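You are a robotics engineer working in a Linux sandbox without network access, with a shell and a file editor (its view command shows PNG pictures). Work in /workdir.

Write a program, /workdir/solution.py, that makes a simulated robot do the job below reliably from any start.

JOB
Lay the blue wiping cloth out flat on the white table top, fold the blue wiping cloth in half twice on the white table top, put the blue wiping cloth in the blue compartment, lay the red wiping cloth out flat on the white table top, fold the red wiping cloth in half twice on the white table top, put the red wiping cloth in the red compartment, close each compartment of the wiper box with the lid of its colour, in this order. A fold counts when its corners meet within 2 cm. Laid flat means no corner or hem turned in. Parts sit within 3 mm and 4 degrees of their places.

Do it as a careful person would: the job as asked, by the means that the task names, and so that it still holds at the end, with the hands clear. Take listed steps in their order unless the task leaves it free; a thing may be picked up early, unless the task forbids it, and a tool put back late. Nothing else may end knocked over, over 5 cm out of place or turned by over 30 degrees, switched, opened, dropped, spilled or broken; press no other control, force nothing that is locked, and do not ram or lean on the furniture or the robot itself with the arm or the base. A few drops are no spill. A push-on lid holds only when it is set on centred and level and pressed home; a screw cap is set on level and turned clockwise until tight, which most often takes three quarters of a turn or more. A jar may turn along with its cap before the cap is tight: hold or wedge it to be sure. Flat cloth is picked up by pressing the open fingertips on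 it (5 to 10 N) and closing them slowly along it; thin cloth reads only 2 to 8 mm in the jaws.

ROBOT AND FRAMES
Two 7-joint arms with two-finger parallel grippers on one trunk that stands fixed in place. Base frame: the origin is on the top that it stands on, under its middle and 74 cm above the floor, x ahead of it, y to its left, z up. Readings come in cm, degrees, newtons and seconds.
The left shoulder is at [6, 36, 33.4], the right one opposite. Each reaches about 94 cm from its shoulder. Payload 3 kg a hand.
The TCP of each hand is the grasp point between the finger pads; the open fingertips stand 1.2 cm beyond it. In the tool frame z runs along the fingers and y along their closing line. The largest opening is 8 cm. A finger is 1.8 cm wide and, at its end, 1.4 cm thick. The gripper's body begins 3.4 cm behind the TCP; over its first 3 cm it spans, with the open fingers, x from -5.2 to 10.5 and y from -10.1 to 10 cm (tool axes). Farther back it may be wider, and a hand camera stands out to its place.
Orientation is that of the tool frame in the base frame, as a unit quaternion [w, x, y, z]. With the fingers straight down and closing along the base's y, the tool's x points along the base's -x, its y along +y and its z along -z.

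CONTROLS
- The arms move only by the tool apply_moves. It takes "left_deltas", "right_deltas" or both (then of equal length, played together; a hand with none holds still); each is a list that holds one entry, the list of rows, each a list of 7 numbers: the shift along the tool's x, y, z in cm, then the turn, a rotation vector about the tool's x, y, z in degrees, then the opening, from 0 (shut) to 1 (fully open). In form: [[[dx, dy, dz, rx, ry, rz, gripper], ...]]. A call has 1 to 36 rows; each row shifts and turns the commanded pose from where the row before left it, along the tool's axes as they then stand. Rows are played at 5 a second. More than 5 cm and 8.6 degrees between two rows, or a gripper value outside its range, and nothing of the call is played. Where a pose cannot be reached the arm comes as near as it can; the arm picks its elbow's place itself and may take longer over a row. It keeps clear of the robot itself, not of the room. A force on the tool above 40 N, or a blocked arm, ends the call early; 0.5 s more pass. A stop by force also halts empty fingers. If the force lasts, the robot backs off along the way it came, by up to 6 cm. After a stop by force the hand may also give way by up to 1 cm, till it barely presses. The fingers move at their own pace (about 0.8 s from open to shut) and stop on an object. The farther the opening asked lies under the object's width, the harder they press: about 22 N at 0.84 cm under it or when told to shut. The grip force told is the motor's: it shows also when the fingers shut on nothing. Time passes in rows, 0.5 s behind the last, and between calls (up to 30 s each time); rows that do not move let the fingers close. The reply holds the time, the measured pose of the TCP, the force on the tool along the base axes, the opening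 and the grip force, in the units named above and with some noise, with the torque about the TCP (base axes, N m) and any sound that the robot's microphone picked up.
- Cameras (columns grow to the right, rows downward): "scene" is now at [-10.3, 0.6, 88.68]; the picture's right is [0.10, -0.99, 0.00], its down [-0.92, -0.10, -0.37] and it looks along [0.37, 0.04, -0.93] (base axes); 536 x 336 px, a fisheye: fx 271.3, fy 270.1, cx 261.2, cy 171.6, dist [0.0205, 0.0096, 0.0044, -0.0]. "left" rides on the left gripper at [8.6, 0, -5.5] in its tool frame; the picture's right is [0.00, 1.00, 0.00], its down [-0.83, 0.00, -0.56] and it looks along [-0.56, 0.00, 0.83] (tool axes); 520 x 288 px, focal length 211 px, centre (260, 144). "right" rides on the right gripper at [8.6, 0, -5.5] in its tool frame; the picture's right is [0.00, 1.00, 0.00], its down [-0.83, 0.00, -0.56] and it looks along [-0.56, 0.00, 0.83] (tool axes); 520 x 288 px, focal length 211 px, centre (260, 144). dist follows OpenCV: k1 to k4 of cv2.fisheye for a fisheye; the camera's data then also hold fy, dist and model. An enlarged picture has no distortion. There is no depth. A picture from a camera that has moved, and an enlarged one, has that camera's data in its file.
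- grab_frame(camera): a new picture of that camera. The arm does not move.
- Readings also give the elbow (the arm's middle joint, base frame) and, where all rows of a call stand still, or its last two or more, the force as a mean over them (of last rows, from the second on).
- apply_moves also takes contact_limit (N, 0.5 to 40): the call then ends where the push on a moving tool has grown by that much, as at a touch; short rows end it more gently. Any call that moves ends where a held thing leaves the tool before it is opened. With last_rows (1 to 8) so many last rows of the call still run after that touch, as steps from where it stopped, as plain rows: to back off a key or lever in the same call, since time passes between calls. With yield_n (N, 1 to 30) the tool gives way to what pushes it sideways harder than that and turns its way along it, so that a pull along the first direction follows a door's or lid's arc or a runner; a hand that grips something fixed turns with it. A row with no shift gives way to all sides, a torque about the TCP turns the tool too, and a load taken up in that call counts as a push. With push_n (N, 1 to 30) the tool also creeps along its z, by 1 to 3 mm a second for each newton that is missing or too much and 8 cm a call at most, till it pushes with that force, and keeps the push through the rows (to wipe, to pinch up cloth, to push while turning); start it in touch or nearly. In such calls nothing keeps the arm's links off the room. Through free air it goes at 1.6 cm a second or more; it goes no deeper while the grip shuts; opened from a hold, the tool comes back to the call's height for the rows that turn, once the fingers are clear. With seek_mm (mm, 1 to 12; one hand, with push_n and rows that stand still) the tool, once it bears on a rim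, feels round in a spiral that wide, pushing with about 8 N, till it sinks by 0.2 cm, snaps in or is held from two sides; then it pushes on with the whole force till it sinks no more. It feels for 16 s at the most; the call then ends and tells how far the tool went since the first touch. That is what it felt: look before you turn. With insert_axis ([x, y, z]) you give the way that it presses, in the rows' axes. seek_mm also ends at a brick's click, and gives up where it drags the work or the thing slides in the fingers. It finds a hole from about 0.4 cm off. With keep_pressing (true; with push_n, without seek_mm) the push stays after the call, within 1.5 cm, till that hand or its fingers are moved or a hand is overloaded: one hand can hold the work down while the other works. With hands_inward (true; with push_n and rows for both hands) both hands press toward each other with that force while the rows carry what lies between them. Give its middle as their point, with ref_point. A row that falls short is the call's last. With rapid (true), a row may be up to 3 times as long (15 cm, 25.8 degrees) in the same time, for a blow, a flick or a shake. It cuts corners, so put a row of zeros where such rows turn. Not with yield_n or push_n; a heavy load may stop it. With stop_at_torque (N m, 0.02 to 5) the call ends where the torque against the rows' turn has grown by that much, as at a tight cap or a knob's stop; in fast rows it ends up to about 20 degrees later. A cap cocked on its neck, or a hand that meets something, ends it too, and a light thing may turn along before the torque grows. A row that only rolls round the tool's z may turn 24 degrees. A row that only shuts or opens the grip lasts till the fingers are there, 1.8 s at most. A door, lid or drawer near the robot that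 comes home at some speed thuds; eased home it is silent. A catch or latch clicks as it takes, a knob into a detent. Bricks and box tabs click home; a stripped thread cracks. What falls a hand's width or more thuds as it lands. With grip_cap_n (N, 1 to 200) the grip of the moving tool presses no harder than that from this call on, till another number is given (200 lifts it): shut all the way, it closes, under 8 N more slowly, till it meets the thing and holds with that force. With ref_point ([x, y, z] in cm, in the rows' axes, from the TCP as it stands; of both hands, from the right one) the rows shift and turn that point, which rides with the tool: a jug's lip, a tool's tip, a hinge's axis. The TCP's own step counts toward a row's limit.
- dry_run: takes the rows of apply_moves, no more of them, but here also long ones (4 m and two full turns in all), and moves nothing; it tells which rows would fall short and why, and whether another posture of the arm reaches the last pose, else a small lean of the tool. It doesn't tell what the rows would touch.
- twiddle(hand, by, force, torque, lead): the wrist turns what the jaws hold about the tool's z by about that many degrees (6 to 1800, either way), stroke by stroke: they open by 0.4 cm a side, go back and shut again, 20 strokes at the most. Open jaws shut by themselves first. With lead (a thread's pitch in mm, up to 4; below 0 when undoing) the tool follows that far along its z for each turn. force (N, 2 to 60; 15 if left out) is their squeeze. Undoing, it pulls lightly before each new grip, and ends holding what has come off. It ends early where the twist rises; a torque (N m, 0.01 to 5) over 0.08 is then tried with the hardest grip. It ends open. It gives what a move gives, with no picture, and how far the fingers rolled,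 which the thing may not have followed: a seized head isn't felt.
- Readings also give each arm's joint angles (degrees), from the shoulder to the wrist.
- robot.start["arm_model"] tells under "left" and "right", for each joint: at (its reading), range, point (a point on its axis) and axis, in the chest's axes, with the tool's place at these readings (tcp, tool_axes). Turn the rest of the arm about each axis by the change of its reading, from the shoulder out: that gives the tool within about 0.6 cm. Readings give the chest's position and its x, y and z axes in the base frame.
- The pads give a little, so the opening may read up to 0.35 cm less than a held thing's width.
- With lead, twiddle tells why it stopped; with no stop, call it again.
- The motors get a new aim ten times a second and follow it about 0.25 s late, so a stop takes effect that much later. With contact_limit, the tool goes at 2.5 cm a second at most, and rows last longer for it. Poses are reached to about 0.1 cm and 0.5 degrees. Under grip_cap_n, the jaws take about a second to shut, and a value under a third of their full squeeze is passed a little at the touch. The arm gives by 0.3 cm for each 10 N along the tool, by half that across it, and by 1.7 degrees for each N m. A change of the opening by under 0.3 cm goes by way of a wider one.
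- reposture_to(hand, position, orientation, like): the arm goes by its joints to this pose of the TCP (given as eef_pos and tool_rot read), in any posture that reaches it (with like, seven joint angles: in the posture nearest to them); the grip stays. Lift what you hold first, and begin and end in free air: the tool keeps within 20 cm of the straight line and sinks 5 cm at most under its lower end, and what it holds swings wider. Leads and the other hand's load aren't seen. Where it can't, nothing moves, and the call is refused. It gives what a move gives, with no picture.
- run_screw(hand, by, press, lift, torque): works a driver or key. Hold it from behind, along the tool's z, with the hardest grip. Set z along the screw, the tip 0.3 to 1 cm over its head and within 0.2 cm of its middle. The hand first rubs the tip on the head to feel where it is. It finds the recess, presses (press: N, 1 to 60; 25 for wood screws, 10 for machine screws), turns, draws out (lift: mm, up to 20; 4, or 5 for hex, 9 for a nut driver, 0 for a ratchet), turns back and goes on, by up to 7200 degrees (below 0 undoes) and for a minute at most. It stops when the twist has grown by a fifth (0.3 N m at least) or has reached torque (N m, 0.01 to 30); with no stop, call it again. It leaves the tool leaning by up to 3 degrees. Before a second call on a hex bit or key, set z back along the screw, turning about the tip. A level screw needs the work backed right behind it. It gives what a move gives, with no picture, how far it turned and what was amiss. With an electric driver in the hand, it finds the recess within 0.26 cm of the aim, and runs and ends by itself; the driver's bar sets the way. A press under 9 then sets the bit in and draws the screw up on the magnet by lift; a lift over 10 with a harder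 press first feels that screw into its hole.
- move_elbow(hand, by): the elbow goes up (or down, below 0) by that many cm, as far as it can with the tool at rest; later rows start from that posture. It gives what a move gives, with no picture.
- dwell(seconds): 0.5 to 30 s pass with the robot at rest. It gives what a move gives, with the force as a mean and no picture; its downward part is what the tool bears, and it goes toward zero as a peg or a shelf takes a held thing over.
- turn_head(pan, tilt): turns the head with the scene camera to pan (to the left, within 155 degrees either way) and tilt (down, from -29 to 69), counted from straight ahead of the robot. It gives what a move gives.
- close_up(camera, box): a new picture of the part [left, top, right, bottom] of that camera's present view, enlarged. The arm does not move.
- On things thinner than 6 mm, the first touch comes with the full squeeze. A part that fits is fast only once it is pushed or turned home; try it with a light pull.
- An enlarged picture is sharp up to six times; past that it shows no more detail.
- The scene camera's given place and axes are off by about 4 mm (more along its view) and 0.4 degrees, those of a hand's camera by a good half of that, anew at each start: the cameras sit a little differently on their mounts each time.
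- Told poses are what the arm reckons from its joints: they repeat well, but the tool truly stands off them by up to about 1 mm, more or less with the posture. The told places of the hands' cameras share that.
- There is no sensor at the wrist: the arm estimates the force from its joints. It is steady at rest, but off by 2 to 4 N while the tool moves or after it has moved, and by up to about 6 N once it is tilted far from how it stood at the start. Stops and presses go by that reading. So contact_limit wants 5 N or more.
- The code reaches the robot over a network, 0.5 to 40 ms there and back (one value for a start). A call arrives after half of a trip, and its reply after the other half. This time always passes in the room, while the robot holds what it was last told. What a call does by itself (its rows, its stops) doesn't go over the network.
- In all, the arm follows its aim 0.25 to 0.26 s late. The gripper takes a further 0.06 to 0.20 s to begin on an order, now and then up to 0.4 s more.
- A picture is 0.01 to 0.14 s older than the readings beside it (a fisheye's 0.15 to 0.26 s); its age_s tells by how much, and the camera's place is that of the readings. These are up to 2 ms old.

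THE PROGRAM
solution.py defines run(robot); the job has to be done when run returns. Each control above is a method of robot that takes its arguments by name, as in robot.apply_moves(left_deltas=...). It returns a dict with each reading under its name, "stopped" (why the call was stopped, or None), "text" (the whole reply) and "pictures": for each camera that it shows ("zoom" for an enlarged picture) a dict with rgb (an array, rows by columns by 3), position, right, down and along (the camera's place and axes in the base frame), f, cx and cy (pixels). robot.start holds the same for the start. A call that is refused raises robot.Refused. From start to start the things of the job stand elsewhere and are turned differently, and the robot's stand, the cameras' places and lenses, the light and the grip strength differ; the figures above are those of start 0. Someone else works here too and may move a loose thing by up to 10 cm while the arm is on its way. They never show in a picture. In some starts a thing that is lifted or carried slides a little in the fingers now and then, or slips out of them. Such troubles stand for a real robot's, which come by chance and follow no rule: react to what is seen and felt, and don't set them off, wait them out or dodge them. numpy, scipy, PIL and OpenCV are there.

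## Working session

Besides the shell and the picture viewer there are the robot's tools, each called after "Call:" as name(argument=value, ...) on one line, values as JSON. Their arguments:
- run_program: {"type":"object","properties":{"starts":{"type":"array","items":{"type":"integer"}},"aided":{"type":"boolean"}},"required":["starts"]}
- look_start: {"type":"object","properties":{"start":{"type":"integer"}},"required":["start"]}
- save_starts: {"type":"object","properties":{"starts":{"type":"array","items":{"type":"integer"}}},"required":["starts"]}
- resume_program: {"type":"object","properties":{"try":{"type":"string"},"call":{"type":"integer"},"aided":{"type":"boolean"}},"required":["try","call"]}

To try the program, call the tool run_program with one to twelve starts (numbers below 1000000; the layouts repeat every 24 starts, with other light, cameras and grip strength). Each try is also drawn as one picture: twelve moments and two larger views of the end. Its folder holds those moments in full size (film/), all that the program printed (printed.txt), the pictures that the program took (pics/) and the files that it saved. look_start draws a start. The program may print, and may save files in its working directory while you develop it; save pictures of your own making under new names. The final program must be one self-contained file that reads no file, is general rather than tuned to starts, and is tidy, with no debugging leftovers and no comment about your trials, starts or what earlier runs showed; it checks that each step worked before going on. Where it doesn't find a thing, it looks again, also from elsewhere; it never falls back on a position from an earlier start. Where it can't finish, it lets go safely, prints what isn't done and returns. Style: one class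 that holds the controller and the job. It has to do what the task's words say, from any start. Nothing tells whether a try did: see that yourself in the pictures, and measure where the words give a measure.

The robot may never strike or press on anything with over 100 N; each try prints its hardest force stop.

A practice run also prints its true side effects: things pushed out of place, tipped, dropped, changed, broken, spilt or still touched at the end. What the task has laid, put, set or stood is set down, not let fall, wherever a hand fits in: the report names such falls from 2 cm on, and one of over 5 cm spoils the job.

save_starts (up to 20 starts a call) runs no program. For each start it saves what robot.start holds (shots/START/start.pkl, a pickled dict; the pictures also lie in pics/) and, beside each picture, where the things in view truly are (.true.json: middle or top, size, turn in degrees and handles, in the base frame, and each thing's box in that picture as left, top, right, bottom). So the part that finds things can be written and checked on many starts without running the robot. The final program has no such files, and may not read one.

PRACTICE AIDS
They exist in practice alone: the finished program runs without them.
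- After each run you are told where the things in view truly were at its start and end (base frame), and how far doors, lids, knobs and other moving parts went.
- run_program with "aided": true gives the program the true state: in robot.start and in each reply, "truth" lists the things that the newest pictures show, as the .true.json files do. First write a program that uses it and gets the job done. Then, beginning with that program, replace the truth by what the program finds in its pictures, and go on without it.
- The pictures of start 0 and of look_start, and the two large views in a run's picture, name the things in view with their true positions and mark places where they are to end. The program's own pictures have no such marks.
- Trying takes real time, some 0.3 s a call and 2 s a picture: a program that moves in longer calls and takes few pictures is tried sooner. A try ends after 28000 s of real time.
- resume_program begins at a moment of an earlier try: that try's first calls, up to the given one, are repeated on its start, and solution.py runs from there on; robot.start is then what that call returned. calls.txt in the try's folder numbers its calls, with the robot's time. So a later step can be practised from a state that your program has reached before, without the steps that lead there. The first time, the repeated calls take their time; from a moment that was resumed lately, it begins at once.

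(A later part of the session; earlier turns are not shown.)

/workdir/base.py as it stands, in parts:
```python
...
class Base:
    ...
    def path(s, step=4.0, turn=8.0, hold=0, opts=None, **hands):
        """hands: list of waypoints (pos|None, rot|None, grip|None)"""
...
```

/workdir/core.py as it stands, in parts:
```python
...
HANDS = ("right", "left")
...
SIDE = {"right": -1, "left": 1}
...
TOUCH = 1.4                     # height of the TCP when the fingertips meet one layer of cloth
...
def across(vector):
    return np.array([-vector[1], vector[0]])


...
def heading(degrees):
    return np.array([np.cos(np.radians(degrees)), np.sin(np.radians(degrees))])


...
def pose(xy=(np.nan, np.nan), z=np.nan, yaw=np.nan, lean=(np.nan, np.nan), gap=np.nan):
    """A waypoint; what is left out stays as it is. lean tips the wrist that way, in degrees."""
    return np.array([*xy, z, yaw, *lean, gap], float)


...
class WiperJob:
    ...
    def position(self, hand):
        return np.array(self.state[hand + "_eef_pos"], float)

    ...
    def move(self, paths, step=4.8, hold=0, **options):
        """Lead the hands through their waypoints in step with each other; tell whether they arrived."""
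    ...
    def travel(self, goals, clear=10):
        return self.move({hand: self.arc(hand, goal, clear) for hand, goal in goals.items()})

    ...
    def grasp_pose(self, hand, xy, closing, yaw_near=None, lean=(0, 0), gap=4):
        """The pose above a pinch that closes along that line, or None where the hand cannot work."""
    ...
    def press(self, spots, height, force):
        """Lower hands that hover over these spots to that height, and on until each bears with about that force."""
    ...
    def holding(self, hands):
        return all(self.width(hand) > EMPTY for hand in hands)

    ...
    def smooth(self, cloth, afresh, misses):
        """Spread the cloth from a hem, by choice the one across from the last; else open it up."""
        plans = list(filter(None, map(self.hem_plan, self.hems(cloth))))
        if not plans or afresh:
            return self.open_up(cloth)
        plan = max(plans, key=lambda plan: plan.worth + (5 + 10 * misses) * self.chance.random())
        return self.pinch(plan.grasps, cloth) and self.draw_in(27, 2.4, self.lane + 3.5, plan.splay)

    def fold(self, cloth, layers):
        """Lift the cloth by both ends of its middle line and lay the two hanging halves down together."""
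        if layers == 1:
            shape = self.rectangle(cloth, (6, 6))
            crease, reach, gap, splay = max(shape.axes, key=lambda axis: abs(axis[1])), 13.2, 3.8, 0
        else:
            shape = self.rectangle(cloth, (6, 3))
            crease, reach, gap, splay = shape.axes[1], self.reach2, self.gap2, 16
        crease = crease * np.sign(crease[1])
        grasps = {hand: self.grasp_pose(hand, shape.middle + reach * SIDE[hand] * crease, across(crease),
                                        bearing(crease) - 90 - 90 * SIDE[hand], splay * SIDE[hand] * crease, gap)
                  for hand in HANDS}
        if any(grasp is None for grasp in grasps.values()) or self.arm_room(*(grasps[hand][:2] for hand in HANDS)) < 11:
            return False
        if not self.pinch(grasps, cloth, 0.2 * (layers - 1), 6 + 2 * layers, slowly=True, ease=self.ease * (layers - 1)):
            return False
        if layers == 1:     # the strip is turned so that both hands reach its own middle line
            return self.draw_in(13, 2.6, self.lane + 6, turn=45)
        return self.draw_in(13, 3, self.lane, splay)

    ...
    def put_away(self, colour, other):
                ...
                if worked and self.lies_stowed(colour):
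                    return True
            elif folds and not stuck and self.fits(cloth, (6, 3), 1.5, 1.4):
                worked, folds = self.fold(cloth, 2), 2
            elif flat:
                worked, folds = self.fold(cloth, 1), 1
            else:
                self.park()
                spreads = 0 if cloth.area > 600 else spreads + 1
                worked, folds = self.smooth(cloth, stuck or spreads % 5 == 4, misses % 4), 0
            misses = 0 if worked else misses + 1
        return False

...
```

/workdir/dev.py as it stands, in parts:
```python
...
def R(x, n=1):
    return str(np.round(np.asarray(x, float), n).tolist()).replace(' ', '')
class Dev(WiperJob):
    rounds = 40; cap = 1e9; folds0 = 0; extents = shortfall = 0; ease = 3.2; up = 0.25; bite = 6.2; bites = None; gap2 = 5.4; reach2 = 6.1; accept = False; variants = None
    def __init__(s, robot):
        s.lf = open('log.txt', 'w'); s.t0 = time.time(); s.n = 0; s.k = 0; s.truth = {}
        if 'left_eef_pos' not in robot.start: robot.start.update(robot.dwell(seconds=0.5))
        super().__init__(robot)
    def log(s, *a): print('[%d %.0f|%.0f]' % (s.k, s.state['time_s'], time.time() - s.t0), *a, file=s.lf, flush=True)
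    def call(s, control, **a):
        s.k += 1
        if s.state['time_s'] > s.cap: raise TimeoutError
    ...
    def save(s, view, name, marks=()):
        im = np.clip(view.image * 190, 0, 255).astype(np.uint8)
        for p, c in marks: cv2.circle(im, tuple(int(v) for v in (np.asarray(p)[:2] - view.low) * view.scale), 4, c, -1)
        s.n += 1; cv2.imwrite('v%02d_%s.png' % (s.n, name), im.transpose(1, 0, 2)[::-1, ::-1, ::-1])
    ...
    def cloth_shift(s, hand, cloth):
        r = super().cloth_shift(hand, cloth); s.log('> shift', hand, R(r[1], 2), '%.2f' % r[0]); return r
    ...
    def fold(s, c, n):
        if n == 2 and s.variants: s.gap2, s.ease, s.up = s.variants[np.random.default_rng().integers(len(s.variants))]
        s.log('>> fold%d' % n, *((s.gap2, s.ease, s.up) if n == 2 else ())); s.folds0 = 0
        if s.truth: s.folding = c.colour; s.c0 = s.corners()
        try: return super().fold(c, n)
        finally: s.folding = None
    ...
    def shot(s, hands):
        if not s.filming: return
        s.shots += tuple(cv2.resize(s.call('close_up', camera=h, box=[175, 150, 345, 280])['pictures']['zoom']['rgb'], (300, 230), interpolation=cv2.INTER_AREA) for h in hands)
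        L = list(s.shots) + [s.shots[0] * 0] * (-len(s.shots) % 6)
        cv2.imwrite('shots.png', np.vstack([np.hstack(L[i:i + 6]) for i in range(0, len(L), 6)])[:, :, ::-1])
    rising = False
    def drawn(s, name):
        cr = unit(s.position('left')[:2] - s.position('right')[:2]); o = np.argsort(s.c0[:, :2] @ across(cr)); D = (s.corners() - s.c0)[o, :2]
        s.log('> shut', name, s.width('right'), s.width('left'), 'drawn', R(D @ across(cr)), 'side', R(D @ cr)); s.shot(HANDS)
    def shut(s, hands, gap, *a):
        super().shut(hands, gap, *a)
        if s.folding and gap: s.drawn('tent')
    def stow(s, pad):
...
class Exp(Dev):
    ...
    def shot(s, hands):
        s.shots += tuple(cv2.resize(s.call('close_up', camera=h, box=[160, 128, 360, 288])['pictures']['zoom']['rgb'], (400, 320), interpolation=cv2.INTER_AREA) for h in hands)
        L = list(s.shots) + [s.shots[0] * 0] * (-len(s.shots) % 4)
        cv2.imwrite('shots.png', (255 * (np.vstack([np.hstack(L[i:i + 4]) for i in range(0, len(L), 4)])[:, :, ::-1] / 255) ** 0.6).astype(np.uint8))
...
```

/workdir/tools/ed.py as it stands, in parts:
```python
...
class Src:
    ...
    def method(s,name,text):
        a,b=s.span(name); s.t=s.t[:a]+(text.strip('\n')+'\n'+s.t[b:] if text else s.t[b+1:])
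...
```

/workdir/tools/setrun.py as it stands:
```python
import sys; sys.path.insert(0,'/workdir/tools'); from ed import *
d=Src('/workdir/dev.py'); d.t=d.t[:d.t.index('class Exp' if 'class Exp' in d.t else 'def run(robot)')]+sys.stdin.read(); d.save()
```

View /workdir/runs/066_start3/shots.png

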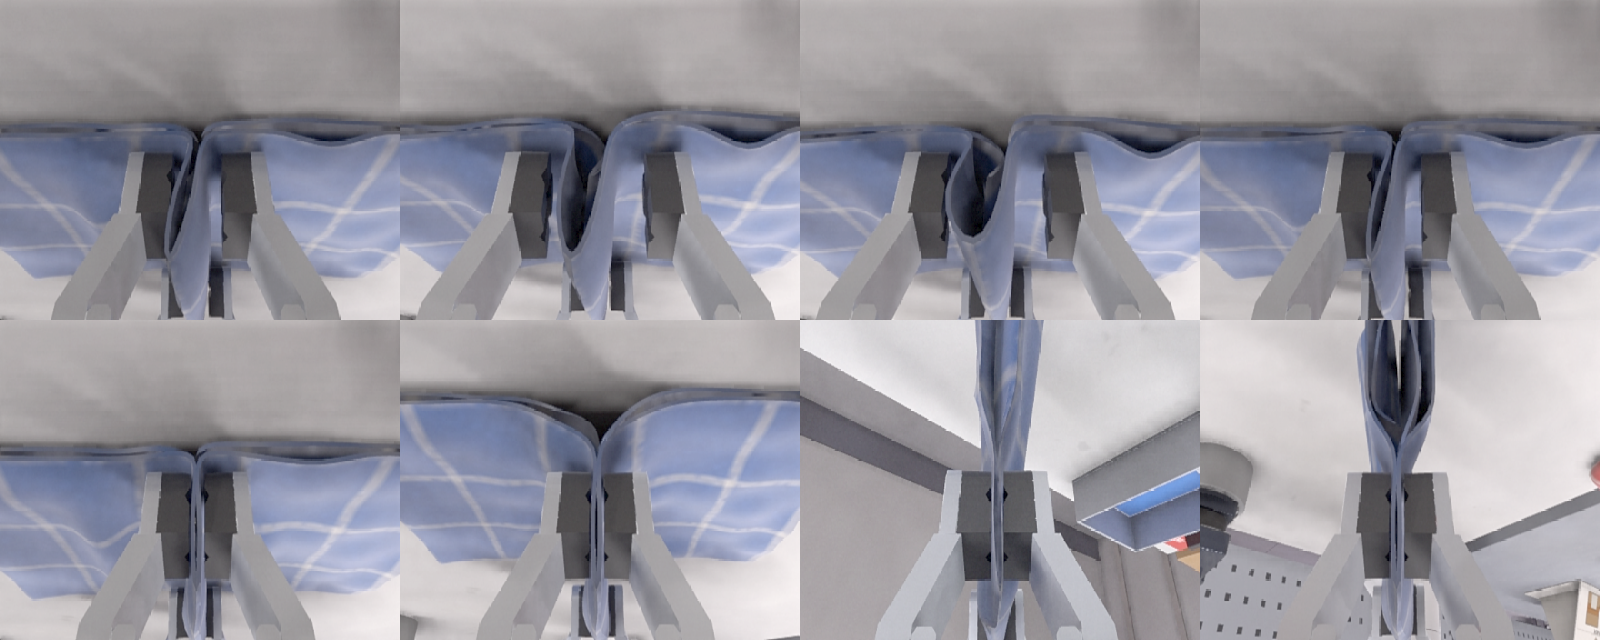

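```bash
cd /workdir; cp core.py old/core_0100.py; python3 - <<'E'
import sys; sys.path.insert(0,'tools'); from ed import *
s=Src()
s.method('pinch','''
    def pinch(self, grasps, cloth=None, thickness=0.0, force=8, slowly=False, draw=(0, 0), nested=False):
        """Press the open fingertips on the cloth and shut them; with a view of it, check and trim the aim first."""
        if not self.travel(grasps):
            return False
        spots = {hand: grasp[:2] for hand, grasp in grasps.items()}
        if cloth:
            sightings = {hand: self.cloth_shift(hand, cloth) for hand in grasps}
            best, shift = max(sightings.values(), key=lambda sighting: sighting[0])
            if best < 0.7 or min(likeness for likeness, _ in sightings.values()) < 0.55:
                return False
            for hand, (likeness, own_shift) in sightings.items():
                closing = across(heading(grasps[hand][3]))
                spots[hand] = spots[hand] + shift + (likeness > 0.9) * (own_shift - shift) @ closing * closing
            self.scene_shift = np.clip(self.scene_shift + 0.5 * shift, -2, 2)
        hover = TOUCH + thickness + 0.8
        self.move({hand: [pose(xy, hover + 2), pose(z=hover)] for hand, xy in spots.items()}, step=3, hold=1)
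        self.press(spots, TOUCH + thickness, force)
        if nested:
            self.shut(grasps, self.neck, slowly)
            for _ in range(self.times):
                self.tighten("left", TOUCH + thickness, force)
        self.shut(grasps, 0, slowly, draw)
        self.move({hand: [pose(z=self.position(hand)[2] + 1.5, gap=0)] for hand in grasps})
        return self.holding(grasps)

    def tighten(self, hand, height, force):
        """Draw the outer of two nested loops down onto the inner one: a light touch takes only the upper layer along."""
        self.move({hand: [pose(z=self.position(hand)[2] + self.up)]})
        self.move({hand: [pose(gap=gap) for gap in np.linspace(self.neck, self.neck + self.back, 4)[1:]]})
        self.press({hand: self.aim[hand][:2].copy()}, height, force)
        self.shut([hand], self.neck, slowly=True)
''')
s.rep("crease, reach, gap, splay = max(shape.axes, key=lambda axis: abs(axis[1])), 13.2, 3.8, 0","crease, reach, gap, splay, beyond = max(shape.axes, key=lambda axis: abs(axis[1])), 13.2, 3.8, 0, 0")
s.rep("crease, reach, gap, splay = shape.axes[1], self.reach2, self.gap2, 16","crease, reach, gap, splay, beyond = shape.axes[1], 6.1, self.gap2, 16, self.beyond")
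s.rep("        grasps = {hand: self.grasp_pose(hand, shape.middle + reach * SIDE[hand] * crease, across(crease),","        middle = shape.middle - beyond * across(crease)\n        grasps = {hand: self.grasp_pose(hand, middle + reach * SIDE[hand] * crease, across(crease),")
s.rep("ease=self.ease * (layers - 1))","nested=layers > 1)")
# spread loop: count spreads since the last opening up
s.rep("spreads = 0 if cloth.area > 600 else spreads + 1\n                worked, folds = self.smooth(cloth, stuck or spreads % 5 == 4, misses % 4), 0","spreads = 0 if cloth.area > 600 else spreads + 1\n                worked, folds = self.smooth(cloth, stuck or spreads % 5 == 4, misses % 4), 0")
s.save()
d=Src('/workdir/dev.py')
d.rep("ease = 3.2; up = 0.25;","neck = 1.6; back = 1.6; up = 0.15; times = 1; beyond = 0.3;")
d.rep("gap2 = 5.4","gap2 = 8")
d.rep("""        if n == 2 and s.variants: s.gap2, s.ease, s.up = s.variants[np.random.default_rng().integers(len(s.variants))]
        s.log('>> fold%d' % n, *((s.gap2, s.ease, s.up) if n == 2 else ())); s.folds0 = 0""","""        v = {k: np.random.default_rng().choice(c) for k, c in (s.variants or {}).items() if n == 2}; s.__dict__.update(v)
        s.log('>> fold%d' % n, *v.values()); s.folds0 = 0; s.layers = n""")
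d.rep("if s.folding and gap: s.drawn('tent')","if s.folding and s.layers == 2: s.drawn('g%.1f' % gap)")
d.rep("o = np.argsort(s.c0[:, :2] @ across(cr))","o = np.lexsort((-s.c0[:, 2], (s.c0 - s.position('left'))[:, :2] @ across(cr) > 0))")
d.rep("R(D @ cr)); s.shot(HANDS)","R(D @ cr)); s.shot(['left'])")
d.rep("box=[175, 150, 345, 280])['pictures']['zoom']['rgb'], (300, 230)","box=[185, 148, 335, 288])['pictures']['zoom']['rgb'], (225, 210)")
d.rep("cv2.imwrite('shots.png', np.vstack([np.hstack(L[i:i + 6]) for i in range(0, len(L), 6)])[:, :, ::-1])","cv2.imwrite('shots.png', (255 * (np.vstack([np.hstack(L[i:i + 6]) for i in range(0, len(L), 6)])[:, :, ::-1] / 255) ** .6).astype(np.uint8))")
d.save()
E
python3 tools/setrun.py <<'E'
def run(robot):
    s = Dev(robot); s.cap = 380; s.accept = True; s.filming = True; s.variants = dict(up=(0.15, 0.25), beyond=(0.0, 0.35))
    try: s.run()
    except TimeoutError: pass
E
```

```text
(no output)
```

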